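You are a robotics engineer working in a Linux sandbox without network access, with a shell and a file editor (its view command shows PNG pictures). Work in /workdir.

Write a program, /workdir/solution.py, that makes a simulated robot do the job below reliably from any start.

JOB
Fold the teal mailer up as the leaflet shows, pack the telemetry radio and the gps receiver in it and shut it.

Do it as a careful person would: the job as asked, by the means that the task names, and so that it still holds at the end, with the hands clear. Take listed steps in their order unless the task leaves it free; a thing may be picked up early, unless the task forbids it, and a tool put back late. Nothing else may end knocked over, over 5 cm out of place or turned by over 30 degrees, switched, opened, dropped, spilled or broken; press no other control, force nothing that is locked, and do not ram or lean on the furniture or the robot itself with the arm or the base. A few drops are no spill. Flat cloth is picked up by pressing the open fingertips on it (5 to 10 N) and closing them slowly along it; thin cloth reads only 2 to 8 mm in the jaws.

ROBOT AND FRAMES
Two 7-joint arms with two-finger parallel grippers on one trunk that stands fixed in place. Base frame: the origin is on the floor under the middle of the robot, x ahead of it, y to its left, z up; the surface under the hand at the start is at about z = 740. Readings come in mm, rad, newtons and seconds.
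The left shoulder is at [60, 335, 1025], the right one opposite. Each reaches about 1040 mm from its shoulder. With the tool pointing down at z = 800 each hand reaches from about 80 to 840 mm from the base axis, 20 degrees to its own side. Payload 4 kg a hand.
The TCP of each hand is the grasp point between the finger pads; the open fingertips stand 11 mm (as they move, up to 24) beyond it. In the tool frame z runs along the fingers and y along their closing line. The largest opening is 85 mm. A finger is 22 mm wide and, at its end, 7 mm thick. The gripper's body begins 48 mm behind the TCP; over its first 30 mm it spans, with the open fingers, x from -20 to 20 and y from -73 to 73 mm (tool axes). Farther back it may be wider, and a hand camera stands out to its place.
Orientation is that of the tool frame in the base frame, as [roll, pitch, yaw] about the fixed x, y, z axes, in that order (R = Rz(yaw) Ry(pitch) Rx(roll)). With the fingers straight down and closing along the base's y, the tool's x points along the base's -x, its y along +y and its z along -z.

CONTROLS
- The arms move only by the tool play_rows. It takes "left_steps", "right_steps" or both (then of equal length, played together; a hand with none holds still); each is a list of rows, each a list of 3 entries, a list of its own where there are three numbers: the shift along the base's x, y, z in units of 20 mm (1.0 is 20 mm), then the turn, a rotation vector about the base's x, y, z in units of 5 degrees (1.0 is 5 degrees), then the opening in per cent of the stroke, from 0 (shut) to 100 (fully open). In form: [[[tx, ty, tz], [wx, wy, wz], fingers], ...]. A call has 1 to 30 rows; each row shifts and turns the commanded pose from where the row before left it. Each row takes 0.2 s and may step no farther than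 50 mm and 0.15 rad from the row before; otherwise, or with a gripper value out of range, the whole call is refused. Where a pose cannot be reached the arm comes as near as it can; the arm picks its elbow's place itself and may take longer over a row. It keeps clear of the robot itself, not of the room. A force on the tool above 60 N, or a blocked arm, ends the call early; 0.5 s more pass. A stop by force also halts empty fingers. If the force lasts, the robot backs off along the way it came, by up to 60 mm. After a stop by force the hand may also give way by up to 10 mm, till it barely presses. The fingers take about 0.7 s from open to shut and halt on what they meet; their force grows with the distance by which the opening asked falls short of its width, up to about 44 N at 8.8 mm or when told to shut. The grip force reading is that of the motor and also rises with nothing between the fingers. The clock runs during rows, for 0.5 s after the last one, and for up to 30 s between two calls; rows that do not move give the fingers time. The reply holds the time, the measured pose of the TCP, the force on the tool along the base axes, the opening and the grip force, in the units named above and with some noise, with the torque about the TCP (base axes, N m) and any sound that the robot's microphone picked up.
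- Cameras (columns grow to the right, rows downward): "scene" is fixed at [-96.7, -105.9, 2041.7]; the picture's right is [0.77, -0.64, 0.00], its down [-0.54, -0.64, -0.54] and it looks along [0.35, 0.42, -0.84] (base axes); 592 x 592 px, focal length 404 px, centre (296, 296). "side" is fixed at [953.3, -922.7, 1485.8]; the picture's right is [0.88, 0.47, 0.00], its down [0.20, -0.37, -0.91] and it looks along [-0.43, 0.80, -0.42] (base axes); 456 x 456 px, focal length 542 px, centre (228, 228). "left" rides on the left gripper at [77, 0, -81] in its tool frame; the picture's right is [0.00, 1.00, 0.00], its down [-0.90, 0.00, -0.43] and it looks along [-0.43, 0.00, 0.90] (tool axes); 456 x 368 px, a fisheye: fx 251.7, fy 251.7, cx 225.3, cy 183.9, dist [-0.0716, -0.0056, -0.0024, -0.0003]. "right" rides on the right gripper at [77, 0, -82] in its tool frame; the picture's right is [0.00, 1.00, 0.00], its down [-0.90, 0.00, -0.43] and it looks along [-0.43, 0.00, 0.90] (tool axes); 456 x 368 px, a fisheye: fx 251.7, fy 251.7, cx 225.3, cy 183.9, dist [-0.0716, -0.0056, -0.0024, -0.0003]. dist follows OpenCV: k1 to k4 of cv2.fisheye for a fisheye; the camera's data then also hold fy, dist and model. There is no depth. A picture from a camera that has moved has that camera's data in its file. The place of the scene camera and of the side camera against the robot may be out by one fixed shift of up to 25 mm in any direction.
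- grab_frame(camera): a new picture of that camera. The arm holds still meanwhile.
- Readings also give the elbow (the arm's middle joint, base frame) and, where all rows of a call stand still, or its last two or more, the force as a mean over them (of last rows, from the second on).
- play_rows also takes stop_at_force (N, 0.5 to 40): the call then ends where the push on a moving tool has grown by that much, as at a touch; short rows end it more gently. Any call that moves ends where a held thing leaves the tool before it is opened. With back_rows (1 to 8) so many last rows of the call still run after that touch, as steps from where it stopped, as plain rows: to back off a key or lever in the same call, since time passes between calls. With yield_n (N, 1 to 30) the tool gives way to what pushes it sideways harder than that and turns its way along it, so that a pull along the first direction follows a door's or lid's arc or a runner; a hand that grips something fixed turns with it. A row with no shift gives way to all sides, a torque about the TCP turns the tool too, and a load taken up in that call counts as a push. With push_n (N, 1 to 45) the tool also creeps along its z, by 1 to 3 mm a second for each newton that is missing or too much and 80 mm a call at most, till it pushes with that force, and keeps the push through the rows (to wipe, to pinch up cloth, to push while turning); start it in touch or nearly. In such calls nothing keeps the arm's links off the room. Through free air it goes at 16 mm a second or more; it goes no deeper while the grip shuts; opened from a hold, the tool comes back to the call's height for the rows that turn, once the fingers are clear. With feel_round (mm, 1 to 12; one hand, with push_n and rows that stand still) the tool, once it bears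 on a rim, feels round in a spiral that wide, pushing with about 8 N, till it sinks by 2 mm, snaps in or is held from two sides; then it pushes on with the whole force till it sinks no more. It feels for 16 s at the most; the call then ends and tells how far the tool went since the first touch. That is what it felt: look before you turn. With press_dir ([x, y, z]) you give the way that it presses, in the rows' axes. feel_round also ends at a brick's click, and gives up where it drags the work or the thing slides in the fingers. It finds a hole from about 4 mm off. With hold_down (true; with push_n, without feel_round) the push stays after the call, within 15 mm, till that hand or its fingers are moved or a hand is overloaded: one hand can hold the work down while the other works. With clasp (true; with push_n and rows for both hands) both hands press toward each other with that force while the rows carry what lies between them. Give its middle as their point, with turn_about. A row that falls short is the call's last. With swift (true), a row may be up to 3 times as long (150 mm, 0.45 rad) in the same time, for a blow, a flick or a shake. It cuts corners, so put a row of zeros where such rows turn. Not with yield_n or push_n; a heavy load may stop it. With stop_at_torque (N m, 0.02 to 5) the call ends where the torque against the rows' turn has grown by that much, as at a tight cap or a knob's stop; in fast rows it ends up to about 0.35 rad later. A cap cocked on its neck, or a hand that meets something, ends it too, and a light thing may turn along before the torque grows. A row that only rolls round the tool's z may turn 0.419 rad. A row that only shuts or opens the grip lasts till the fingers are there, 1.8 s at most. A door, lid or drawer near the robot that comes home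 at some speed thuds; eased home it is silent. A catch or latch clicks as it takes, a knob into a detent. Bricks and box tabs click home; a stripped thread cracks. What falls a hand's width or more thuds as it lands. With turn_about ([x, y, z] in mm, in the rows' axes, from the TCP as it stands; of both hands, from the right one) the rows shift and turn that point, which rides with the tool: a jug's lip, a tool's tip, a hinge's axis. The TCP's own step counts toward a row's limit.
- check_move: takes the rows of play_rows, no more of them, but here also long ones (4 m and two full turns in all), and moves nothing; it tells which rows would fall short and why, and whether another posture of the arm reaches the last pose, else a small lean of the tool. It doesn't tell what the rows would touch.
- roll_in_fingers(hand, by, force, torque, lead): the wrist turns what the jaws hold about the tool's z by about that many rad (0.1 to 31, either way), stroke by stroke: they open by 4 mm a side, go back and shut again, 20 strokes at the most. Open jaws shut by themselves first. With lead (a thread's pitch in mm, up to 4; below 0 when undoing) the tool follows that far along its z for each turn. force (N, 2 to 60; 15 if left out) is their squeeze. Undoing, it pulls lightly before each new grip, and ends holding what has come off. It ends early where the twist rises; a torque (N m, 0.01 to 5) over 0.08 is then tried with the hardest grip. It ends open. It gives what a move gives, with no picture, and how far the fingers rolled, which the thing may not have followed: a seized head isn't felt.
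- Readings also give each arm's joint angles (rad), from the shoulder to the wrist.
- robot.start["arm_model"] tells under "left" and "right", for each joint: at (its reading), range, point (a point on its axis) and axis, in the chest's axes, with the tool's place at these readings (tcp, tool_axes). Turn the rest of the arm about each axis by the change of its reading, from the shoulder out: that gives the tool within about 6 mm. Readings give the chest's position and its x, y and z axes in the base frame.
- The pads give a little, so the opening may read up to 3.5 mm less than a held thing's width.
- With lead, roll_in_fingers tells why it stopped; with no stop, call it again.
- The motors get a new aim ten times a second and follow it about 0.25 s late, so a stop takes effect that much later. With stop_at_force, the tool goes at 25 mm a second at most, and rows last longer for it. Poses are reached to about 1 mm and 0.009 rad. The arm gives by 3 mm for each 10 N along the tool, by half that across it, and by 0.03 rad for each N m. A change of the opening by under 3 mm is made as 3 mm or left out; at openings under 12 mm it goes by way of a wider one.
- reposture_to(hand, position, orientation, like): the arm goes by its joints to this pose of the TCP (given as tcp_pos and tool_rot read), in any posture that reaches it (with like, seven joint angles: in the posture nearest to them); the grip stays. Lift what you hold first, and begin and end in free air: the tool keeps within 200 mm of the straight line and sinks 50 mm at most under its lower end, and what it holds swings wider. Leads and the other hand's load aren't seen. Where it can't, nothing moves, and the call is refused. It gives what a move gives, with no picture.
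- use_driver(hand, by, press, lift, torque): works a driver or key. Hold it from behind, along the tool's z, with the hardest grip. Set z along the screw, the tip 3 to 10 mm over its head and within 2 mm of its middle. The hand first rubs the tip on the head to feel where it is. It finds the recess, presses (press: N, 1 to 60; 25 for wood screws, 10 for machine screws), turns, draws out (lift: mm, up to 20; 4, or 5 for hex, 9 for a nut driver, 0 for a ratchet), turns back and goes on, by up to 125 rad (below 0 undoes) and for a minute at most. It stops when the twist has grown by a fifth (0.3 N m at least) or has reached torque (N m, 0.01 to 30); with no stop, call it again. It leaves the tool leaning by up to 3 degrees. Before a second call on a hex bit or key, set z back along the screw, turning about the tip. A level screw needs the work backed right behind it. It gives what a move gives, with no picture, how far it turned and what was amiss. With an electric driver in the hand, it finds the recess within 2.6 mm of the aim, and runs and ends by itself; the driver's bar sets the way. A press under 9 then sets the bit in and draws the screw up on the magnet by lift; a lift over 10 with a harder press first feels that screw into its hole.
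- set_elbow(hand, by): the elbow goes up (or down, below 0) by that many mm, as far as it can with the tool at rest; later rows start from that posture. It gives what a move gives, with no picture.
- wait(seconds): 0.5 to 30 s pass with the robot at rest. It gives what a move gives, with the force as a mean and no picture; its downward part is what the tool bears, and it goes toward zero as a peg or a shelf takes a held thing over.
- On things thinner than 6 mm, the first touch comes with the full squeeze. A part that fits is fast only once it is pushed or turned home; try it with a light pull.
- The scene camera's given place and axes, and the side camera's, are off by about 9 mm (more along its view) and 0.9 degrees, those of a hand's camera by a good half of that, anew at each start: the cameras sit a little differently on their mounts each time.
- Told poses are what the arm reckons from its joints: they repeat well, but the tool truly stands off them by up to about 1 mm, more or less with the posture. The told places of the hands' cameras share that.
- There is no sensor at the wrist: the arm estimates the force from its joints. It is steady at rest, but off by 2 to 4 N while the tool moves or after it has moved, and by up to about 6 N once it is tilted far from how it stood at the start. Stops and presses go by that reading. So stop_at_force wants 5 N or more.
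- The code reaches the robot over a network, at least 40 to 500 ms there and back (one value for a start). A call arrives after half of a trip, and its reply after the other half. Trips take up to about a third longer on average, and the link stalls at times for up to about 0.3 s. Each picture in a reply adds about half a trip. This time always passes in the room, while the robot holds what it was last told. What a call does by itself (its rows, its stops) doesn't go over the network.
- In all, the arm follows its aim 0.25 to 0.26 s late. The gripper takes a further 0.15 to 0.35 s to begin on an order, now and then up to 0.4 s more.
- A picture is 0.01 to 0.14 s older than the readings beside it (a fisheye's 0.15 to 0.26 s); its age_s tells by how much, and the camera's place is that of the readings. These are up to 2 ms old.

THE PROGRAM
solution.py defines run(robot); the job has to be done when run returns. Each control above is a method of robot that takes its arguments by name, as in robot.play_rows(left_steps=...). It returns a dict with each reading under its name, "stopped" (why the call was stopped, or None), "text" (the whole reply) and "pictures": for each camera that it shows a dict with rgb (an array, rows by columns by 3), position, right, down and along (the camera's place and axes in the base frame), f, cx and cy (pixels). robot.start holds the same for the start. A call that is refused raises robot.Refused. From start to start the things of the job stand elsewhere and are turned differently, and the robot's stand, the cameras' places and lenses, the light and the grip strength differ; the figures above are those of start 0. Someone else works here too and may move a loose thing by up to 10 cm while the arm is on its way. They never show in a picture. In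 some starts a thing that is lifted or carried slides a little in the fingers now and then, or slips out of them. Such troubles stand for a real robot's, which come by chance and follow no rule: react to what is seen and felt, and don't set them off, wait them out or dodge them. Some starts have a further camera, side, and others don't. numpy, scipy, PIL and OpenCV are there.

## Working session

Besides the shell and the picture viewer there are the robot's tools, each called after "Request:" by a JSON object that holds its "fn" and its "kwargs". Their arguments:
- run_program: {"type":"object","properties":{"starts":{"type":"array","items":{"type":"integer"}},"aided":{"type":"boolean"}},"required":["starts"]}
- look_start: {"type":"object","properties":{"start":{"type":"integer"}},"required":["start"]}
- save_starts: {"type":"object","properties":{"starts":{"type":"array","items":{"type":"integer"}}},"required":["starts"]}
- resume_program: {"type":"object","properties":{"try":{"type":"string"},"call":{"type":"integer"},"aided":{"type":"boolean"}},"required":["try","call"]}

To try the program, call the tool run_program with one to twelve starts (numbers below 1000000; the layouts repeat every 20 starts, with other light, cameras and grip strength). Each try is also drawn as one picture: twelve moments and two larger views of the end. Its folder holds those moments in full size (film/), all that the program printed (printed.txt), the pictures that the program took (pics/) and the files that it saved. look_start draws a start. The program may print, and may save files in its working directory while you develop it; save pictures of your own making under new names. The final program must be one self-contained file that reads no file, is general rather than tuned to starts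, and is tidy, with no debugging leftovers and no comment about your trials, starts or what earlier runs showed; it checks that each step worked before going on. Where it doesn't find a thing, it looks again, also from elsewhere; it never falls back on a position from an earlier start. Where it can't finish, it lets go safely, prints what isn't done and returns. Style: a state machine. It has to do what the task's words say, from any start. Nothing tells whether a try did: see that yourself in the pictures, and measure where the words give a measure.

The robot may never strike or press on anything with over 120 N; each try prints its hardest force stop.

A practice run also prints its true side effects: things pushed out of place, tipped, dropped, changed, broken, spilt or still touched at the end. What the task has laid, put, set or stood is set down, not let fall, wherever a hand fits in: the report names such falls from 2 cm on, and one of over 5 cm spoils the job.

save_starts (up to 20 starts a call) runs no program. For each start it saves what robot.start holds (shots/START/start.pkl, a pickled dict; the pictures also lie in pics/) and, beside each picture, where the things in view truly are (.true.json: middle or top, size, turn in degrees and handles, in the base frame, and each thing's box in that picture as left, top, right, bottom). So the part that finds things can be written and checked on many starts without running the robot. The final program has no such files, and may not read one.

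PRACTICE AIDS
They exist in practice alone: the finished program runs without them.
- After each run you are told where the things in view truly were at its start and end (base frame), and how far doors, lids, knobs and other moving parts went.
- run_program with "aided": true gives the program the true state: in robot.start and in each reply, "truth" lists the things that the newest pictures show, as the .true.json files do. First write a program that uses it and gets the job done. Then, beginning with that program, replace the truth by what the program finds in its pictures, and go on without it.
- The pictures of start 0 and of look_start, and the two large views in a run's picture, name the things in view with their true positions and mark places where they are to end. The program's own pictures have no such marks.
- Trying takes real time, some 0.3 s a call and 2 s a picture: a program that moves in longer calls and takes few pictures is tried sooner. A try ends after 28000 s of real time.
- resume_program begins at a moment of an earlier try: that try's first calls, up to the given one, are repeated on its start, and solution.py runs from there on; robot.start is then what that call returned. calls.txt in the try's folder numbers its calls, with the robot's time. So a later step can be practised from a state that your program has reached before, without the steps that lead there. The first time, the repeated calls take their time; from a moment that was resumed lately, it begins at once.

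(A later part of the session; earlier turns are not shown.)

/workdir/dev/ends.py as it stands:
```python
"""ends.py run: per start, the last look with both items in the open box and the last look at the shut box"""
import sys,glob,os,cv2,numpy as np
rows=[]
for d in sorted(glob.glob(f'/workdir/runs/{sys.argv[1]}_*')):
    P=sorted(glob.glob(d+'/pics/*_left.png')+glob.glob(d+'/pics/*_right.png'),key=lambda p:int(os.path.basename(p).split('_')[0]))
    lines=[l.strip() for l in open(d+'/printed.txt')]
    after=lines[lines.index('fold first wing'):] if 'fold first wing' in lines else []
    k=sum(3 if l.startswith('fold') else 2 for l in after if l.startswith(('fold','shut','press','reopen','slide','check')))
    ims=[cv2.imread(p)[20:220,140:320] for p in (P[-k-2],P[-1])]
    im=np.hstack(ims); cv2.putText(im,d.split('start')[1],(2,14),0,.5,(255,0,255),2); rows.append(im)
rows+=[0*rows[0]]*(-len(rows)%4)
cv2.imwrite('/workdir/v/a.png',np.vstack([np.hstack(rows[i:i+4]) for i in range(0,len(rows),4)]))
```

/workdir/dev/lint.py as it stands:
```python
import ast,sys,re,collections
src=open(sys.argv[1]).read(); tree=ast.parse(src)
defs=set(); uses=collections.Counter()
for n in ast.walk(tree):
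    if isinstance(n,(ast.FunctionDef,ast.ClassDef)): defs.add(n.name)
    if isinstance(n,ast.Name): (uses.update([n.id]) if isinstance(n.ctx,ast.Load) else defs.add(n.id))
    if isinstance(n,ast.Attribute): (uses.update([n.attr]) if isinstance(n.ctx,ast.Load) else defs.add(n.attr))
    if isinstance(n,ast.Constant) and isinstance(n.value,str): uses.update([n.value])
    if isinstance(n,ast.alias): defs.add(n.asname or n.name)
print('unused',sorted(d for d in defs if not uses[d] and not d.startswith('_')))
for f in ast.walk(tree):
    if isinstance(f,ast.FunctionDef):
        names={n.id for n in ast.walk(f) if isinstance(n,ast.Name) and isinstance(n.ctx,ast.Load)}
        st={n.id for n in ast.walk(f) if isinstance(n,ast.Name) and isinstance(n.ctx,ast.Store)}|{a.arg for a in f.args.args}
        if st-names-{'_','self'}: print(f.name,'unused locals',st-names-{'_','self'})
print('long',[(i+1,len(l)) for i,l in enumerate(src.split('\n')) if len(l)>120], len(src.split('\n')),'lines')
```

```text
truly, at the end (base frame, mm): teal mailer middle [507.0, 94.0, 741.0], turned -83.0 degrees; telemetry radio middle [501.0, 113.0, 751.0], turned -139.0 degrees; teal mailer inside top [511.0, 95.0, 743.0], turned -83.0 degrees; gps receiver middle [524.0, 70.0, 751.0], turned 106.0 degrees; teal mailer right wall top middle [517.0, 10.0, 801.0], turned to 89.1 degrees (shut 90.0, open 0.0); teal mailer left wall top middle [496.0, 179.0, 801.0], turned to 87.7 degrees (shut 90.0, open 0.0); teal mailer right outer wall middle [518.0, 6.0, 771.0], turned to 89.5 degrees (shut 90.0, open 0.0); teal mailer left outer wall middle [496.0, 182.0, 771.0], turned to 89.5 degrees (shut 90.0, open 0.0); teal mailer right back ear middle [547.0, 13.0, 769.0], turned to 89.5 degrees (shut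 90.0, open 0.0); teal mailer right lid wing middle [517.0, 23.0, 778.0], turned to 103.3 degrees (shut 90.0, open 0.0); teal mailer left back ear middle [525.0, 182.0, 769.0], turned to 89.5 degrees (shut 90.0, open 0.0); teal mailer right inner wall middle [517.0, 13.0, 772.0], turned to 90.2 degrees (shut 90.0, open 0.0); teal mailer left lid wing middle [498.0, 167.0, 777.0], turned to 100.6 degrees (shut 90.0, open 0.0); teal mailer left inner wall middle [496.0, 175.0, 772.0], turned to 91.6 degrees (shut 90.0, open 0.0); teal mailer right front ear middle [487.0, 6.0, 770.0], turned to 89.5 degrees (shut 90.0, open 0.0); teal mailer left front ear middle [466.0, 175.0, 770.0], turned to 89.5 degrees (shut 90.0, open 0.0)
truly, parts that move: teal mailer left inner wall turns from 90 (shut) to 0 (open) degrees: 0 at the start, 0 to 131.8 on the way, 91.6 at the end; teal mailer left wall top turns from 90 (shut) to 0 (open) degrees: 0 at the start, 0 to 91.2 on the way, 87.7 at the end; teal mailer left front ear turns from 90 (shut) to 0 (open) degrees: -0 at the start, -17.1 to 161.9 on the way, 89.5 at the end; teal mailer left outer wall turns from 90 (shut) to 0 (open) degrees: -0 at the start, -0 to 90.9 on the way, 89.5 at the end; teal mailer left back ear turns from 90 (shut) to 0 (open) degrees: 0 at the start, -15.4 to 161.3 on the way, 89.5 at the end; teal mailer front wall turns from 90 (shut) to 0 (open) degrees: 0 at the start, 0 to 142.5 on the way, 89.3 at the end; teal mailer left lid wing turns from 90 (shut) to 0 (open) degrees: 0 at the start, 0 to 172 on the way, 100.6 at the end; teal mailer back wall turns from 90 (shut) to 0 (open) degrees: -0 at the start, -0 to 143.5 on the way, 91.1 at the end
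survey
park telemetry radio
slide
slide
bend tuck
raise lid
slide
bend front
raise front
bend inner right
bend inner left
fold ears left
right walls left
roll wall left
fold ears right
roll wall right
pack telemetry radio
pack gps receiver
fold first wing
fold wing and tuck
shut lid
press lid
The mailer is folded, packed and shut.

start 243: the program ran to its end; ended at 835 s after 386 calls; force stops 0; side effects: none; picture: runs/082_start243/film.png
truly, at the start (base frame, mm): teal mailer middle [414.0, -33.0, 741.0], turned -112.0 degrees; telemetry radio middle [480.0, 231.0, 748.0], turned -25.0 degrees; teal mailer inside top [418.0, -34.0, 743.0], turned -112.0 degrees; gps receiver middle [516.0, -327.0, 748.0], turned -179.0 degrees; teal mailer left inner wall middle [482.0, 137.0, 741.0], turned to 0.0 degrees (shut 90.0, open 0.0); teal mailer left wall top middle [470.0, 107.0, 741.0], turned to 0.0 degrees (shut 90.0, open 0.0); teal mailer left outer wall middle [458.0, 77.0, 741.0], turned to -0.0 degrees (shut 90.0, open 0.0); teal mailer right lid wing middle [532.0, -186.0, 741.0], turned to 0.0 degrees (shut 90.0, open 0.0); teal mailer left back ear middle [531.0, 38.0, 741.0], turned to 0.0 degrees (shut 90.0, open 0.0); teal mailer left front ear middle [378.0, 99.0, 741.0], turned to -0.0 degrees (shut 90.0, open 0.0); teal mailer right back ear middle [450.0, -164.0, 741.0], turned to 0.0 degrees (shut 90.0, open 0.0); teal mailer tuck flap middle [640.0, -123.0, 741.0], turned to -0.0 degrees (shut 90.0, open 0.0); teal mailer left lid wing middle [605.0, -3.0, 741.0], turned to 0.0 degrees (shut 90.0, open 0.0); teal mailer lid middle [568.0, -94.0, 741.0], turned to -0.0 degrees (shut 90.0, open 0.0); teal mailer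 right inner wall middle [346.0, -203.0, 741.0], turned to 0.0 degrees (shut 90.0, open 0.0); teal mailer right wall top middle [358.0, -173.0, 741.0], turned to 0.0 degrees (shut 90.0, open 0.0)
truly, at the end (base frame, mm): teal mailer middle [514.0, -14.0, 741.0], turned -97.0 degrees; telemetry radio middle [515.0, 7.0, 751.0], turned -148.0 degrees; teal mailer inside top [518.0, -14.0, 743.0], turned -97.0 degrees; gps receiver middle [522.0, -40.0, 751.0], turned -178.0 degrees; teal mailer right wall top middle [504.0, -99.0, 800.0], turned to 91.7 degrees (shut 90.0, open 0.0); teal mailer left wall top middle [524.0, 71.0, 801.0], turned to 88.6 degrees (shut 90.0, open 0.0); teal mailer right outer wall middle [504.0, -102.0, 771.0], turned to 89.5 degrees (shut 90.0, open 0.0); teal mailer left outer wall middle [525.0, 74.0, 771.0], turned to 89.5 degrees (shut 90.0, open 0.0); teal mailer right back ear middle [534.0, -102.0, 769.0], turned to 89.5 degrees (shut 90.0, open 0.0); teal mailer right lid wing middle [507.0, -86.0, 777.0], turned to 103.3 degrees (shut 90.0, open 0.0); teal mailer right inner wall middle [505.0, -95.0, 771.0], turned to 87.6 degrees (shut 90.0, open 0.0); teal mailer left back ear middle [554.0, 67.0, 769.0], turned to 89.5 degrees (shut 90.0, open 0.0); teal mailer left lid wing middle [524.0, 58.0, 777.0], turned to 100.7 degrees (shut 90.0, open 0.0); teal mailer left inner wall middle [524.0, 67.0, 772.0], turned to 90.7 degrees (shut 90.0, open 0.0); teal mailer right front ear middle [474.0, -95.0, 770.0], turned to 89.5 degrees (shut 90.0, open 0.0); teal mailer left front ear middle [494.0, 74.0, 770.0], turned to 89.5 degrees (shut 90.0, open 0.0)
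truly, parts that move: teal mailer left inner wall turns from 90 (shut) to 0 (open) degrees: 0 at the start, 0 to 129.9 on the way, 90.7 at the end; teal mailer left wall top turns from 90 (shut) to 0 (open) degrees: 0 at the start, 0 to 92.6 on the way, 88.6 at the end; teal mailer left outer wall turns from 90 (shut) to 0 (open) degrees: -0 at the start, -0.1 to 90.8 on the way, 89.5 at the end; teal mailer right lid wing turns from 90 (shut) to 0 (open) degrees: 0 at the start, -19.2 to 172 on the way, 103.3 at the end; teal mailer left back ear turns from 90 (shut) to 0 (open) degrees: 0 at the start, -20.4 to 164 on the way, 89.5 at the end; teal mailer left front ear turns from 90 (shut) to 0 (open) degrees: -0 at the start, -18.3 to 159.6 on the way, 89.5 at the end; teal mailer right back ear turns from 90 (shut) to 0 (open) degrees: 0 at the start, -20.4 to 162 on the way, 89.5 at the end; teal mailer tuck flap turns from 90 (shut) to 0 (open) degrees: -0 at the start, -0 to 107.5 on the way, 88.2 at the end
survey
park telemetry radio
slide
slide
bend tuck
raise lid
slide
bend front
raise front
bend inner right
bend inner left
fold ears left
right walls left
roll wall left
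fold ears right
roll wall right
pack telemetry radio
stow telemetry radio
pack gps receiver
fold first wing
fold wing and tuck
shut lid
press lid
The mailer is folded, packed and shut.

start 244: the program ran to its end; ended at 902 s after 392 calls; force stops 0; side effects: none; picture: runs/082_start244/film.png
truly, at the start (base frame, mm): teal mailer middle [573.0, 41.0, 741.0], turned 25.0 degrees; telemetry radio middle [707.0, 335.0, 748.0], turned -61.0 degrees; teal mailer inside top [571.0, 45.0, 743.0], turned 25.0 degrees; gps receiver middle [646.0, -132.0, 748.0], turned -80.0 degrees; teal mailer tuck flap middle [471.0, 263.0, 741.0], turned to -0.0 degrees (shut 90.0, open 0.0); teal mailer lid middle [504.0, 192.0, 741.0], turned to -0.0 degrees (shut 90.0, open 0.0); teal mailer right lid wing middle [593.0, 233.0, 741.0], turned to 0.0 degrees (shut 90.0, open 0.0); teal mailer left lid wing middle [414.0, 151.0, 741.0], turned to 0.0 degrees (shut 90.0, open 0.0); teal mailer back wall middle [538.0, 117.0, 741.0], turned to -0.0 degrees (shut 90.0, open 0.0); teal mailer right back ear middle [637.0, 161.0, 741.0], turned to 0.0 degrees (shut 90.0, open 0.0); teal mailer left back ear middle [440.0, 71.0, 741.0], turned to 0.0 degrees (shut 90.0, open 0.0); teal mailer left front ear middle [508.0, -79.0, 741.0], turned to -0.0 degrees (shut 90.0, open 0.0); teal mailer left inner wall middle [406.0, -35.0, 741.0], turned to 0.0 degrees (shut 90.0, open 0.0); teal mailer left wall top middle [435.0, -22.0, 741.0], turned to 0.0 degrees (shut 90.0, open 0.0); teal mailer left outer wall middle [465.0, -8.0, 741.0], turned to -0.0 degrees (shut 90.0, open 0.0); teal mailer right outer wall middle [680.0, 90.0, 741.0], turned to -0.0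 degrees (shut 90.0, open 0.0)
truly, at the end (base frame, mm): teal mailer middle [517.0, 10.0, 741.0], turned -98.0 degrees; telemetry radio middle [515.0, 27.0, 751.0], turned -153.0 degrees; teal mailer inside top [521.0, 9.0, 743.0], turned -98.0 degrees; gps receiver middle [528.0, -20.0, 751.0], turned -81.0 degrees; teal mailer left wall top middle [529.0, 94.0, 801.0], turned to 88.4 degrees (shut 90.0, open 0.0); teal mailer right wall top middle [505.0, -74.0, 800.0], turned to 91.1 degrees (shut 90.0, open 0.0); teal mailer left outer wall middle [530.0, 98.0, 771.0], turned to 89.5 degrees (shut 90.0, open 0.0); teal mailer right outer wall middle [504.0, -78.0, 771.0], turned to 89.5 degrees (shut 90.0, open 0.0); teal mailer left back ear middle [558.0, 90.0, 769.0], turned to 89.5 degrees (shut 90.0, open 0.0); teal mailer right back ear middle [534.0, -79.0, 769.0], turned to 89.5 degrees (shut 90.0, open 0.0); teal mailer left lid wing middle [528.0, 82.0, 777.0], turned to 100.8 degrees (shut 90.0, open 0.0); teal mailer left inner wall middle [529.0, 91.0, 772.0], turned to 90.9 degrees (shut 90.0, open 0.0); teal mailer right lid wing middle [507.0, -61.0, 777.0], turned to 103.3 degrees (shut 90.0, open 0.0); teal mailer right inner wall middle [505.0, -71.0, 771.0], turned to 88.2 degrees (shut 90.0, open 0.0); teal mailer left front ear middle [499.0, 99.0, 770.0], turned to 89.5 degrees (shut 90.0, open 0.0); teal mailer right front ear middle [474.0, -70.0, 770.0], turned to 89.5 degrees (shut 90.0, open 0.0)
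truly, parts that move: teal mailer tuck flap turns from 90 (shut) to 0 (open) degrees: -0 at the start, -0 to 108.7 on the way, 88.2 at the end; teal mailer lid turns from 90 (shut) to 0 (open) degrees: -0 at the start, -0.6 to 91.3 on the way, 91.3 at the end; teal mailer right lid wing turns from 90 (shut) to 0 (open) degrees: 0 at the start, -18.8 to 172 on the way, 103.3 at the end; teal mailer left lid wing turns from 90 (shut) to 0 (open) degrees: 0 at the start, 0 to 172 on the way, 100.8 at the end; teal mailer back wall turns from 90 (shut) to 0 (open) degrees: -0 at the start, -0 to 144.2 on the way, 91.2 at the end; teal mailer right back ear turns from 90 (shut) to 0 (open) degrees: 0 at the start, -17.8 to 165.7 on the way, 89.5 at the end; teal mailer left back ear turns from 90 (shut) to 0 (open) degrees: 0 at the start, -17.8 to 164.3 on the way, 89.5 at the end; teal mailer left front ear turns from 90 (shut) to 0 (open) degrees: -0 at the start, -16.9 to 160.8 on the way, 89.5 at the end
survey
park gps receiver
slide
slide
slide
slide
bend tuck
raise lid
slide
bend front
raise front
bend inner right
bend inner left
fold ears left
right walls left
roll wall left
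fold ears right
roll wall right
pack telemetry radio
pack gps receiver
fold first wing
fold wing and tuck
shut lid
press lid
The mailer is folded, packed and shut.

start 245: the program ran to its end; ended at 780 s after 350 calls; force stops 0; side effects: none; picture: runs/082_start245/film.png
truly, at the start (base frame, mm): teal mailer middle [502.0, 51.0, 741.0], turned -88.0 degrees; telemetry radio middle [673.0, 293.0, 748.0], turned 66.0 degrees; teal mailer inside top [506.0, 51.0, 743.0], turned -88.0 degrees; gps receiver middle [495.0, -283.0, 748.0], turned -111.0 degrees; teal mailer right inner wall middle [509.0, -132.0, 741.0], turned to 0.0 degrees (shut 90.0, open 0.0); teal mailer right wall top middle [508.0, -100.0, 741.0], turned to 0.0 degrees (shut 90.0, open 0.0); teal mailer right outer wall middle [507.0, -67.0, 741.0], turned to -0.0 degrees (shut 90.0, open 0.0); teal mailer left inner wall middle [495.0, 234.0, 741.0], turned to 0.0 degrees (shut 90.0, open 0.0); teal mailer left wall top middle [496.0, 201.0, 741.0], turned to 0.0 degrees (shut 90.0, open 0.0); teal mailer left outer wall middle [498.0, 169.0, 741.0], turned to -0.0 degrees (shut 90.0, open 0.0); teal mailer right back ear middle [588.0, -55.0, 741.0], turned to 0.0 degrees (shut 90.0, open 0.0); teal mailer right front ear middle [424.0, -61.0, 741.0], turned to -0.0 degrees (shut 90.0, open 0.0); teal mailer left front ear middle [416.0, 156.0, 741.0], turned to -0.0 degrees (shut 90.0, open 0.0); teal mailer left back ear middle [580.0, 162.0, 741.0], turned to 0.0 degrees (shut 90.0, open 0.0); teal mailer right lid wing middle [672.0, -42.0, 741.0], turned to 0.0 degrees (shut 90.0, open 0.0); teal mailer left lid wing middle [664.0, 155.0, 741.0], turned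 to 0.0 degrees (shut 90.0, open 0.0)
truly, at the end (base frame, mm): teal mailer middle [509.0, 8.0, 741.0], turned -92.0 degrees; telemetry radio middle [515.0, 36.0, 751.0], turned 32.0 degrees; teal mailer inside top [513.0, 7.0, 743.0], turned -92.0 degrees; gps receiver middle [523.0, -20.0, 751.0], turned -118.0 degrees; teal mailer left wall top middle [513.0, 93.0, 801.0], turned to 88.8 degrees (shut 90.0, open 0.0); teal mailer right wall top middle [506.0, -78.0, 800.0], turned to 91.9 degrees (shut 90.0, open 0.0); teal mailer right outer wall middle [506.0, -81.0, 771.0], turned to 89.5 degrees (shut 90.0, open 0.0); teal mailer left outer wall middle [513.0, 96.0, 771.0], turned to 89.5 degrees (shut 90.0, open 0.0); teal mailer right back ear middle [536.0, -79.0, 769.0], turned to 89.5 degrees (shut 90.0, open 0.0); teal mailer left back ear middle [542.0, 91.0, 769.0], turned to 89.5 degrees (shut 90.0, open 0.0); teal mailer left lid wing middle [513.0, 80.0, 777.0], turned to 100.8 degrees (shut 90.0, open 0.0); teal mailer right lid wing middle [507.0, -64.0, 777.0], turned to 103.3 degrees (shut 90.0, open 0.0); teal mailer left inner wall middle [513.0, 89.0, 772.0], turned to 90.5 degrees (shut 90.0, open 0.0); teal mailer right inner wall middle [506.0, -74.0, 771.0], turned to 87.4 degrees (shut 90.0, open 0.0); teal mailer right front ear middle [475.0, -76.0, 770.0], turned to 89.5 degrees (shut 90.0, open 0.0); teal mailer left front ear middle [482.0, 94.0, 770.0], turned to 89.5 degrees (shut 90.0, open 0.0)
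truly, parts that move: teal mailer right inner wall turns from 90 (shut) to 0 (open) degrees: 0 at the start, 0 to 136.1 on the way, 87.4 at the end; teal mailer right wall top turns from 90 (shut) to 0 (open) degrees: 0 at the start, 0 to 93.1 on the way, 91.9 at the end; teal mailer right outer wall turns from 90 (shut) to 0 (open) degrees: -0 at the start, -0.1 to 90.6 on the way, 89.5 at the end; teal mailer left inner wall turns from 90 (shut) to 0 (open) degrees: 0 at the start, 0 to 133.2 on the way, 90.5 at the end; teal mailer left wall top turns from 90 (shut) to 0 (open) degrees: 0 at the start, 0 to 92.9 on the way, 88.8 at the end; teal mailer left outer wall turns from 90 (shut) to 0 (open) degrees: -0 at the start, -0 to 90.8 on the way, 89.5 at the end; teal mailer right back ear turns from 90 (shut) to 0 (open) degrees: 0 at the start, -18.8 to 163.6 on the way, 89.5 at the end; teal mailer right front ear turns from 90 (shut) to 0 (open) degrees: -0 at the start, -17.6 to 167.3 on the way, 89.5 at the end
survey
slide
bend tuck
raise lid
slide
bend front
raise front
bend inner right
bend inner left
fold ears left
right walls left
roll wall left
fold ears right
roll wall right
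pack telemetry radio
pack gps receiver
fold first wing
fold wing and tuck
shut lid
press lid
The mailer is folded, packed and shut.

start 246: the program ran to its end; ended at 1011 s after 428 calls; force stops 0; side effects: none; picture: runs/082_start246/film.png
truly, at the start (base frame, mm): teal mailer middle [538.0, -124.0, 741.0], turned 57.0 degrees; telemetry radio middle [594.0, 180.0, 748.0], turned -71.0 degrees; teal mailer inside top [534.0, -122.0, 743.0], turned 57.0 degrees; gps receiver middle [558.0, -343.0, 748.0], turned -180.0 degrees; teal mailer left wall top middle [456.0, -251.0, 741.0], turned to 0.0 degrees (shut 90.0, open 0.0); teal mailer left inner wall middle [439.0, -278.0, 741.0], turned to 0.0 degrees (shut 90.0, open 0.0); teal mailer right lid wing middle [452.0, 48.0, 741.0], turned to 0.0 degrees (shut 90.0, open 0.0); teal mailer left outer wall middle [474.0, -224.0, 741.0], turned to -0.0 degrees (shut 90.0, open 0.0); teal mailer left front ear middle [548.0, -260.0, 741.0], turned to -0.0 degrees (shut 90.0, open 0.0); teal mailer right back ear middle [528.0, 11.0, 741.0], turned to 0.0 degrees (shut 90.0, open 0.0); teal mailer left back ear middle [410.0, -171.0, 741.0], turned to 0.0 degrees (shut 90.0, open 0.0); teal mailer lid middle [399.0, -35.0, 741.0], turned to -0.0 degrees (shut 90.0, open 0.0); teal mailer tuck flap middle [333.0, 8.0, 741.0], turned to -0.0 degrees (shut 90.0, open 0.0); teal mailer front wall middle [608.0, -169.0, 741.0], turned to 0.0 degrees (shut 90.0, open 0.0); teal mailer back wall middle [468.0, -79.0, 741.0], turned to -0.0 degrees (shut 90.0, open 0.0); teal mailer right wall top middle [620.0, 2.0, 741.0], turned to 0.0 degrees (shut 90.0, open 0.0)
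truly, at the end (base frame, mm): teal mailer middle [502.0, -11.0, 741.0], turned -98.0 degrees; telemetry radio middle [503.0, 9.0, 751.0], turned -152.0 degrees; teal mailer inside top [506.0, -11.0, 743.0], turned -98.0 degrees; gps receiver middle [516.0, -41.0, 751.0], turned 169.0 degrees; teal mailer left wall top middle [514.0, 74.0, 801.0], turned to 89.2 degrees (shut 90.0, open 0.0); teal mailer right wall top middle [491.0, -95.0, 800.0], turned to 90.5 degrees (shut 90.0, open 0.0); teal mailer left outer wall middle [514.0, 77.0, 771.0], turned to 89.5 degrees (shut 90.0, open 0.0); teal mailer right outer wall middle [490.0, -99.0, 771.0], turned to 89.5 degrees (shut 90.0, open 0.0); teal mailer left back ear middle [543.0, 70.0, 769.0], turned to 89.5 degrees (shut 90.0, open 0.0); teal mailer left lid wing middle [513.0, 61.0, 777.0], turned to 100.9 degrees (shut 90.0, open 0.0); teal mailer right back ear middle [520.0, -99.0, 769.0], turned to 89.5 degrees (shut 90.0, open 0.0); teal mailer left inner wall middle [513.0, 70.0, 772.0], turned to 90.1 degrees (shut 90.0, open 0.0); teal mailer right lid wing middle [493.0, -82.0, 777.0], turned to 103.3 degrees (shut 90.0, open 0.0); teal mailer right inner wall middle [491.0, -91.0, 771.0], turned to 88.8 degrees (shut 90.0, open 0.0); teal mailer left front ear middle [483.0, 78.0, 770.0], turned to 89.5 degrees (shut 90.0, open 0.0); teal mailer right front ear middle [460.0, -91.0, 770.0], turned to 89.5 degrees (shut 90.0, open 0.0)
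truly, parts that move: teal mailer left wall top turns from 90 (shut) to 0 (open) degrees: 0 at the start, 0 to 93 on the way, 89.2 at the end; teal mailer left inner wall turns from 90 (shut) to 0 (open) degrees: 0 at the start, 0 to 128.5 on the way, 90.1 at the end; teal mailer right lid wing turns from 90 (shut) to 0 (open) degrees: 0 at the start, -18.6 to 172 on the way, 103.3 at the end; teal mailer left outer wall turns from 90 (shut) to 0 (open) degrees: -0 at the start, -0 to 90.9 on the way, 89.5 at the end; teal mailer left front ear turns from 90 (shut) to 0 (open) degrees: -0 at the start, -17 to 163.2 on the way, 89.5 at the end; teal mailer right back ear turns from 90 (shut) to 0 (open) degrees: 0 at the start, -18.2 to 167.4 on the way, 89.5 at the end; teal mailer left back ear turns from 90 (shut) to 0 (open) degrees: 0 at the start, -18.2 to 163.2 on the way, 89.5 at the end; teal mailer lid turns from 90 (shut) to 0 (open) degrees: -0 at the start, -1.4 to 91.3 on the way, 91.3 at the end
survey
park telemetry radio
slide
slide
slide
slide
slide
bend tuck
raise lid
slide
bend front
raise front
bend inner right
bend inner left
fold ears left
right walls left
roll wall left
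fold ears right
roll wall right
pack telemetry radio
stow telemetry radio
pack gps receiver
  the gps receiver is not between the fingers
check
pack gps receiver
fold first wing
fold wing and tuck
shut lid
press lid
The mailer is folded, packed and shut.

start 247: the program ran to its end; ended at 886 s after 401 calls; force stops 0; side effects: none; picture: runs/082_start247/film.png
truly, at the start (base frame, mm): teal mailer middle [453.0, -107.0, 741.0], turned 140.0 degrees; telemetry radio middle [547.0, 89.0, 748.0], turned -156.0 degrees; teal mailer inside top [451.0, -110.0, 743.0], turned 140.0 degrees; gps receiver middle [495.0, -412.0, 748.0], turned 122.0 degrees; teal mailer left lid wing middle [422.0, -297.0, 741.0], turned to 0.0 degrees (shut 90.0, open 0.0); teal mailer right front ear middle [423.0, 26.0, 741.0], turned to -0.0 degrees (shut 90.0, open 0.0); teal mailer left back ear middle [484.0, -239.0, 741.0], turned to 0.0 degrees (shut 90.0, open 0.0); teal mailer front wall middle [507.0, -43.0, 741.0], turned to 0.0 degrees (shut 90.0, open 0.0); teal mailer right outer wall middle [363.0, -31.0, 741.0], turned to -0.0 degrees (shut 90.0, open 0.0); teal mailer right wall top middle [338.0, -10.0, 741.0], turned to 0.0 degrees (shut 90.0, open 0.0); teal mailer tuck flap middle [296.0, -293.0, 741.0], turned to -0.0 degrees (shut 90.0, open 0.0); teal mailer right inner wall middle [313.0, 11.0, 741.0], turned to 0.0 degrees (shut 90.0, open 0.0); teal mailer lid middle [347.0, -233.0, 741.0], turned to -0.0 degrees (shut 90.0, open 0.0); teal mailer left inner wall middle [593.0, -224.0, 741.0], turned to 0.0 degrees (shut 90.0, open 0.0); teal mailer left wall top middle [569.0, -204.0, 741.0], turned to 0.0 degrees (shut 90.0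, open 0.0); teal mailer left outer wall middle [544.0, -183.0, 741.0], turned to -0.0 degrees (shut 90.0, open 0.0)
truly, at the end (base frame, mm): teal mailer middle [511.0, 4.0, 741.0], turned -95.0 degrees; telemetry radio middle [505.0, 23.0, 751.0], turned -150.0 degrees; gps receiver middle [522.0, -24.0, 751.0], turned 127.0 degrees; teal mailer right wall top middle [504.0, -81.0, 800.0], turned to 91.1 degrees (shut 90.0, open 0.0); teal mailer left wall top middle [519.0, 89.0, 801.0], turned to 88.0 degrees (shut 90.0, open 0.0); teal mailer right outer wall middle [503.0, -84.0, 771.0], turned to 89.5 degrees (shut 90.0, open 0.0); teal mailer left outer wall middle [519.0, 92.0, 771.0], turned to 89.5 degrees (shut 90.0, open 0.0); teal mailer right back ear middle [533.0, -83.0, 769.0], turned to 89.5 degrees (shut 90.0, open 0.0); teal mailer right lid wing middle [506.0, -68.0, 778.0], turned to 103.3 degrees (shut 90.0, open 0.0); teal mailer right inner wall middle [504.0, -77.0, 771.0], turned to 88.2 degrees (shut 90.0, open 0.0); teal mailer left back ear middle [548.0, 86.0, 769.0], turned to 89.5 degrees (shut 90.0, open 0.0); teal mailer left lid wing middle [518.0, 77.0, 777.0], turned to 100.8 degrees (shut 90.0, open 0.0); teal mailer left inner wall middle [518.0, 85.0, 772.0], turned to 91.3 degrees (shut 90.0, open 0.0); teal mailer right front ear middle [473.0, -78.0, 770.0], turned to 89.5 degrees (shut 90.0, open 0.0); teal mailer left front ear middle [488.0, 91.0, 770.0], turned to 89.5 degrees (shut 90.0, open 0.0); teal mailer lid middle [512.0, 4.0, 799.0], turned to 91.0 degrees (shut 90.0, open 0.0)
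truly, parts that move: teal mailer left lid wing turns from 90 (shut) to 0 (open) degrees: 0 at the start, 0 to 172 on the way, 100.8 at the end; teal mailer right front ear turns from 90 (shut) to 0 (open) degrees: -0 at the start, -18.5 to 165.1 on the way, 89.5 at the end; teal mailer left back ear turns from 90 (shut) to 0 (open) degrees: 0 at the start, -18.1 to 160 on the way, 89.5 at the end; teal mailer front wall turns from 90 (shut) to 0 (open) degrees: 0 at the start, 0 to 143 on the way, 89.3 at the end; teal mailer right outer wall turns from 90 (shut) to 0 (open) degrees: -0 at the start, -0 to 90.6 on the way, 89.5 at the end; teal mailer right wall top turns from 90 (shut) to 0 (open) degrees: 0 at the start, 0 to 92.4 on the way, 91.1 at the end; teal mailer tuck flap turns from 90 (shut) to 0 (open) degrees: -0 at the start, -0 to 113.1 on the way, 88.5 at the end; teal mailer right inner wall turns from 90 (shut) to 0 (open) degrees: 0 at the start, 0 to 135.3 on the way, 88.2 at the end
survey
park telemetry radio
slide
slide
slide
slide
slide
bend tuck
raise lid
slide
bend front
raise front
bend inner right
bend inner left
fold ears left
right walls left
roll wall left
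fold ears right
roll wall right
pack telemetry radio
pack gps receiver
fold first wing
fold wing and tuck
shut lid
press lid
The mailer is folded, packed and shut.

start 248: the program ran to its end; ended at 818 s after 387 calls; force stops 0; side effects: none; picture: runs/082_start248/film.png
truly, at the start (base frame, mm): teal mailer middle [535.0, 170.0, 741.0], turned -141.0 degrees; telemetry radio middle [590.0, 368.0, 748.0], turned 14.0 degrees; teal mailer inside top [538.0, 167.0, 743.0], turned -141.0 degrees; gps receiver middle [492.0, -306.0, 748.0], turned 169.0 degrees; teal mailer right lid wing middle [563.0, -21.0, 741.0], turned to 0.0 degrees (shut 90.0, open 0.0); teal mailer front wall middle [483.0, 235.0, 741.0], turned to 0.0 degrees (shut 90.0, open 0.0); teal mailer right back ear middle [503.0, 38.0, 741.0], turned to 0.0 degrees (shut 90.0, open 0.0); teal mailer left front ear middle [568.0, 302.0, 741.0], turned to -0.0 degrees (shut 90.0, open 0.0); teal mailer tuck flap middle [689.0, -19.0, 741.0], turned to -0.0 degrees (shut 90.0, open 0.0); teal mailer right front ear middle [399.0, 165.0, 741.0], turned to -0.0 degrees (shut 90.0, open 0.0); teal mailer lid middle [640.0, 42.0, 741.0], turned to -0.0 degrees (shut 90.0, open 0.0); teal mailer right inner wall middle [393.0, 55.0, 741.0], turned to 0.0 degrees (shut 90.0, open 0.0); teal mailer left outer wall middle [627.0, 245.0, 741.0], turned to -0.0 degrees (shut 90.0, open 0.0); teal mailer right wall top middle [418.0, 75.0, 741.0], turned to 0.0 degrees (shut 90.0, open 0.0); teal mailer right outer wall middle [444.0, 96.0, 741.0], turned to -0.0 degrees (shut 90.0, open 0.0); teal mailer back wall middle [588.0, 105.0, 741.0], turned to -0.0 degrees (shut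 90.0, open 0.0)
truly, at the end (base frame, mm): teal mailer middle [528.0, 7.0, 741.0], turned -93.0 degrees; telemetry radio middle [531.0, 36.0, 751.0], turned 31.0 degrees; teal mailer inside top [532.0, 7.0, 743.0], turned -93.0 degrees; gps receiver middle [537.0, -19.0, 751.0], turned -176.0 degrees; teal mailer left wall top middle [533.0, 92.0, 801.0], turned to 88.0 degrees (shut 90.0, open 0.0); teal mailer right wall top middle [523.0, -78.0, 800.0], turned to 91.0 degrees (shut 90.0, open 0.0); teal mailer left outer wall middle [534.0, 96.0, 771.0], turned to 89.5 degrees (shut 90.0, open 0.0); teal mailer right outer wall middle [523.0, -81.0, 771.0], turned to 89.5 degrees (shut 90.0, open 0.0); teal mailer left back ear middle [563.0, 90.0, 769.0], turned to 89.5 degrees (shut 90.0, open 0.0); teal mailer left lid wing middle [534.0, 80.0, 777.0], turned to 100.6 degrees (shut 90.0, open 0.0); teal mailer right back ear middle [553.0, -80.0, 769.0], turned to 89.5 degrees (shut 90.0, open 0.0); teal mailer left inner wall middle [533.0, 88.0, 772.0], turned to 91.3 degrees (shut 90.0, open 0.0); teal mailer right lid wing middle [525.0, -65.0, 777.0], turned to 103.3 degrees (shut 90.0, open 0.0); teal mailer right inner wall middle [523.0, -74.0, 771.0], turned to 88.3 degrees (shut 90.0, open 0.0); teal mailer left front ear middle [503.0, 94.0, 770.0], turned to 89.5 degrees (shut 90.0, open 0.0); teal mailer right front ear middle [493.0, -76.0, 770.0], turned to 89.5 degrees (shut 90.0, open 0.0)
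truly, parts that move: teal mailer right lid wing turns from 90 (shut) to 0 (open) degrees: 0 at the start, -21.1 to 172 on the way, 103.3 at the end; teal mailer front wall turns from 90 (shut) to 0 (open) degrees: 0 at the start, 0 to 143.5 on the way, 89.4 at the end; teal mailer right back ear turns from 90 (shut) to 0 (open) degrees: 0 at the start, -18.7 to 164.7 on the way, 89.5 at the end; teal mailer left front ear turns from 90 (shut) to 0 (open) degrees: -0 at the start, -19.8 to 160.7 on the way, 89.5 at the end; teal mailer tuck flap turns from 90 (shut) to 0 (open) degrees: -0 at the start, -0 to 113.2 on the way, 88.1 at the end; teal mailer right front ear turns from 90 (shut) to 0 (open) degrees: -0 at the start, -19.8 to 167.8 on the way, 89.5 at the end; teal mailer lid turns from 90 (shut) to 0 (open) degrees: -0 at the start, -0 to 91.5 on the way, 91.5 at the end; teal mailer right inner wall turns from 90 (shut) to 0 (open) degrees: 0 at the start, 0 to 133.9 on the way, 88.3 at the end
survey
park telemetry radio
park gps receiver
slide
slide
bend tuck
raise lid
slide
bend front
raise front
bend inner right
bend inner left
fold ears left
right walls left
roll wall left
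fold ears right
roll wall right
pack telemetry radio
pack gps receiver
fold first wing
fold wing and tuck
shut lid
press lid
The mailer is folded, packed and shut.

start 249: the program ran to its end; ended at 743 s after 349 calls; force stops 0; side effects: none; picture: runs/082_start249/film.png
truly, at the start (base frame, mm): teal mailer middle [493.0, 52.0, 741.0], turned -97.0 degrees; telemetry radio middle [593.0, 336.0, 748.0], turned -71.0 degrees; teal mailer inside top [497.0, 51.0, 743.0], turned -97.0 degrees; gps receiver middle [533.0, -284.0, 748.0], turned 85.0 degrees; teal mailer right inner wall middle [472.0, -130.0, 741.0], turned to 0.0 degrees (shut 90.0, open 0.0); teal mailer right wall top middle [476.0, -98.0, 741.0], turned to 0.0 degrees (shut 90.0, open 0.0); teal mailer right outer wall middle [479.0, -65.0, 741.0], turned to -0.0 degrees (shut 90.0, open 0.0); teal mailer right back ear middle [562.0, -65.0, 741.0], turned to 0.0 degrees (shut 90.0, open 0.0); teal mailer right lid wing middle [646.0, -65.0, 741.0], turned to 0.0 degrees (shut 90.0, open 0.0); teal mailer right front ear middle [399.0, -47.0, 741.0], turned to -0.0 degrees (shut 90.0, open 0.0); teal mailer left inner wall middle [514.0, 234.0, 741.0], turned to 0.0 degrees (shut 90.0, open 0.0); teal mailer left wall top middle [510.0, 202.0, 741.0], turned to 0.0 degrees (shut 90.0, open 0.0); teal mailer left outer wall middle [506.0, 169.0, 741.0], turned to -0.0 degrees (shut 90.0, open 0.0); teal mailer left front ear middle [424.0, 169.0, 741.0], turned to -0.0 degrees (shut 90.0, open 0.0); teal mailer back wall middle [576.0, 42.0, 741.0], turned to -0.0 degrees (shut 90.0, open 0.0); teal mailer left back ear middle [587.0, 150.0, 741.0], turned to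 0.0 degrees (shut 90.0, open 0.0)
truly, at the end (base frame, mm): teal mailer middle [507.0, 3.0, 741.0], turned -94.0 degrees; telemetry radio middle [504.0, 22.0, 751.0], turned -150.0 degrees; teal mailer inside top [511.0, 2.0, 743.0], turned -94.0 degrees; gps receiver middle [522.0, -26.0, 751.0], turned 76.0 degrees; teal mailer left wall top middle [513.0, 88.0, 801.0], turned to 87.3 degrees (shut 90.0, open 0.0); teal mailer right wall top middle [502.0, -82.0, 800.0], turned to 91.6 degrees (shut 90.0, open 0.0); teal mailer left outer wall middle [513.0, 91.0, 771.0], turned to 89.5 degrees (shut 90.0, open 0.0); teal mailer right outer wall middle [502.0, -86.0, 771.0], turned to 89.5 degrees (shut 90.0, open 0.0); teal mailer left back ear middle [543.0, 86.0, 769.0], turned to 89.5 degrees (shut 90.0, open 0.0); teal mailer left lid wing middle [513.0, 76.0, 777.0], turned to 100.5 degrees (shut 90.0, open 0.0); teal mailer left inner wall middle [513.0, 84.0, 772.0], turned to 92.0 degrees (shut 90.0, open 0.0); teal mailer right back ear middle [531.0, -84.0, 769.0], turned to 89.5 degrees (shut 90.0, open 0.0); teal mailer right lid wing middle [504.0, -69.0, 777.0], turned to 103.3 degrees (shut 90.0, open 0.0); teal mailer right inner wall middle [502.0, -79.0, 771.0], turned to 87.7 degrees (shut 90.0, open 0.0); teal mailer left front ear middle [482.0, 90.0, 770.0], turned to 89.5 degrees (shut 90.0, open 0.0); teal mailer right front ear middle [471.0, -80.0, 770.0], turned to 89.5 degrees (shut 90.0, open 0.0)
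truly, parts that move: teal mailer right inner wall turns from 90 (shut) to 0 (open) degrees: 0 at the start, 0 to 133.4 on the way, 87.7 at the end; teal mailer right wall top turns from 90 (shut) to 0 (open) degrees: 0 at the start, 0 to 92.8 on the way, 91.6 at the end; teal mailer right outer wall turns from 90 (shut) to 0 (open) degrees: -0 at the start, -0.1 to 90.5 on the way, 89.5 at the end; teal mailer right back ear turns from 90 (shut) to 0 (open) degrees: 0 at the start, -14.8 to 162.7 on the way, 89.5 at the end; teal mailer right lid wing turns from 90 (shut) to 0 (open) degrees: 0 at the start, -17.3 to 172 on the way, 103.3 at the end; teal mailer right front ear turns from 90 (shut) to 0 (open) degrees: -0 at the start, -18.2 to 165.5 on the way, 89.5 at the end; teal mailer left inner wall turns from 90 (shut) to 0 (open) degrees: 0 at the start, 0 to 130.7 on the way, 92 at the end; teal mailer left wall top turns from 90 (shut) to 0 (open) degrees: 0 at the start, 0 to 91.4 on the way, 87.3 at the end
survey
slide
bend tuck
raise lid
slide
bend front
raise front
bend inner right
bend inner left
fold ears left
right walls left
roll wall left
fold ears right
roll wall right
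pack telemetry radio
pack gps receiver
fold first wing
fold wing and tuck
shut lid
press lid
The mailer is folded, packed and shut.
```

```bash
cd /workdir && python3 dev/ends.py 082 && python3 - <<'E'
import glob,re,cv2,numpy as np,os
for d in sorted(glob.glob('runs/082_*')):
    s=''.join(l.split()[3][0] for l in open(d+'/calls.txt'))
    print(d[5:],[len(x) for x in re.split('g+',s) if re.fullmatch('p{12,}wp{2,4}',x)],end=' | ')
rows=[]
for r,sl in (('240',slice(-24,-12)),('246',slice(-20,-10))):
    P=sorted(glob.glob(f'runs/082_start{r}/pics/*_left.png')+glob.glob(f'runs/082_start{r}/pics/*_right.png'))
    ims=[]
    for p in [p for p in P[sl] if 'right' in p][-6:]:
        i=cv2.resize(cv2.imread(p),(240,194),interpolation=cv2.INTER_AREA); cv2.putText(i,r+' '+os.path.basename(p)[:3],(2,14),0,.5,(255,0,255),2); ims.append(i)
    ims+=[0*ims[0]]*(6-len(ims)); rows.append(np.hstack(ims))
a=cv2.imread('v/a.png'); cv2.imwrite('v/a.png',np.vstack([a]+rows))
E
```

```text
082_start240 [22, 19, 16] | 082_start241 [22, 19, 16] | 082_start242 [22, 19, 17] | 082_start243 [22, 19, 16] | 082_start244 [22, 19, 16] | 082_start245 [22, 19, 17] | 082_start246 [22, 19, 16] | 082_start247 [22, 19, 17] | 082_start248 [22, 19, 17] | 082_start249 [22, 19, 16] | 
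```

View /workdir/v/a.png

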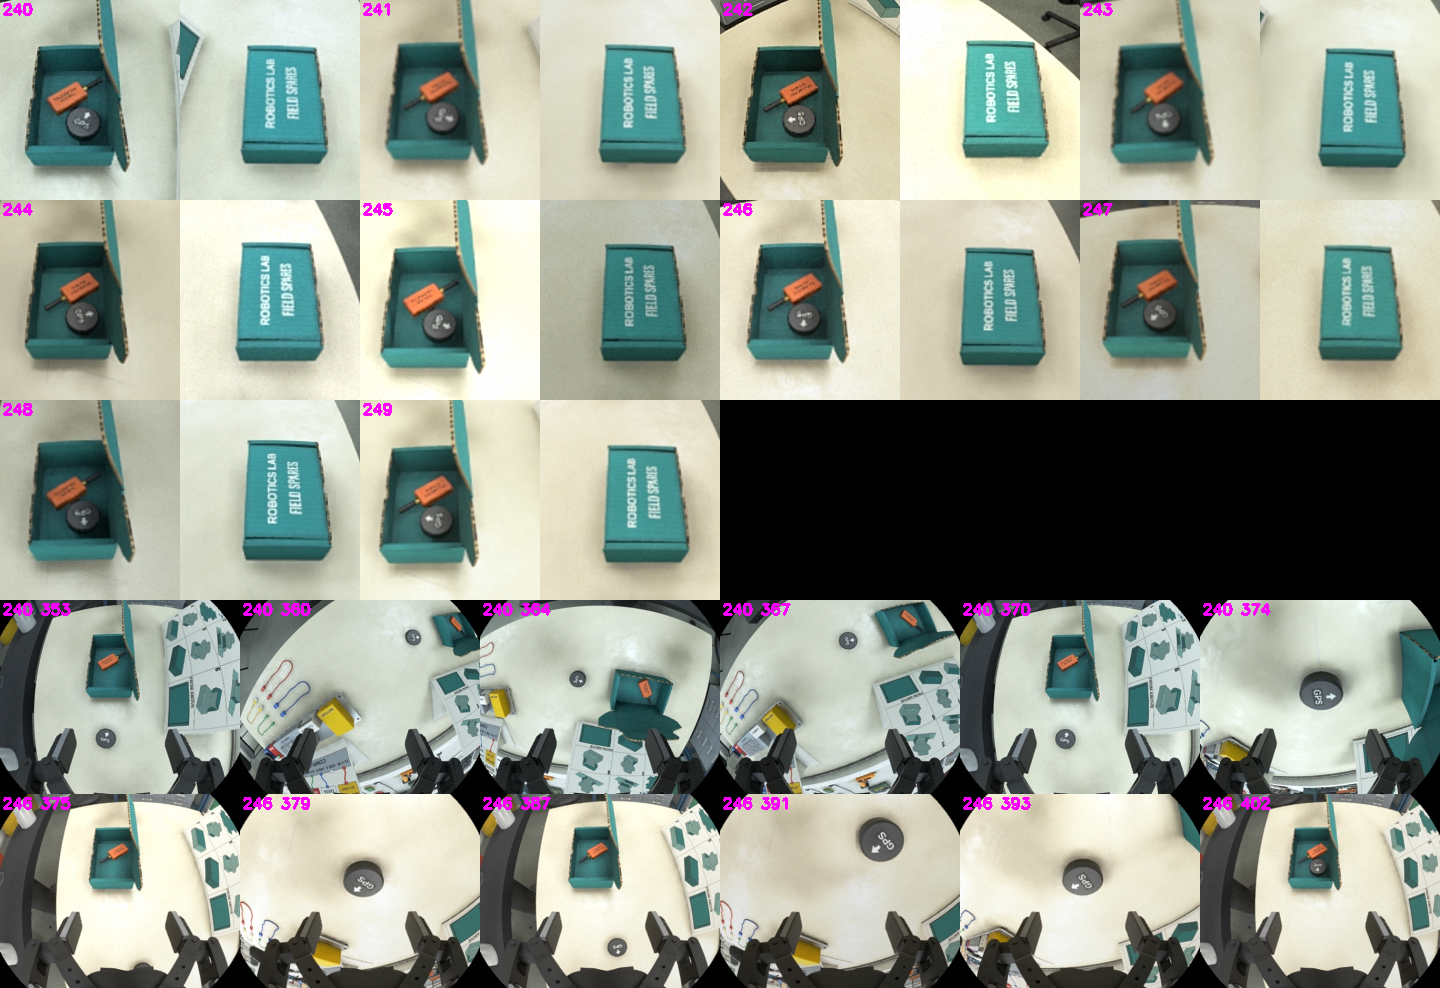

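```bash
cd /workdir && cmp solution.py v/cand3.py && echo same && python3 dev/lint.py solution.py; wc -l solution.py; ls; cat dev/ends.py
```

```text
same
unused []
long [] 1739 lines
1738 solution.py
build.py
camlib.py
dev
dryf
dv
lf
ll
pics
runs
shots
solution.py
src
start0
summ.py
summ2
v
"""ends.py run: per start, the last look with both items in the open box and the last look at the shut box"""
import sys,glob,os,cv2,numpy as np
rows=[]
for d in sorted(glob.glob(f'/workdir/runs/{sys.argv[1]}_*')):
    P=sorted(glob.glob(d+'/pics/*_left.png')+glob.glob(d+'/pics/*_right.png'),key=lambda p:int(os.path.basename(p).split('_')[0]))
    lines=[l.strip() for l in open(d+'/printed.txt')]
    after=lines[lines.index('fold first wing'):] if 'fold first wing' in lines else []
    k=sum(3 if l.startswith('fold') else 2 for l in after if l.startswith(('fold','shut','press','reopen','slide','check')))
    ims=[cv2.imread(p)[20:220,140:320] for p in (P[-k-2],P[-1])]
    im=np.hstack(ims); cv2.putText(im,d.split('start')[1],(2,14),0,.5,(255,0,255),2); rows.append(im)
rows+=[0*rows[0]]*(-len(rows)%4)
cv2.imwrite('/workdir/v/a.png',np.vstack([np.hstack(rows[i:i+4]) for i in range(0,len(rows),4)]))
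```

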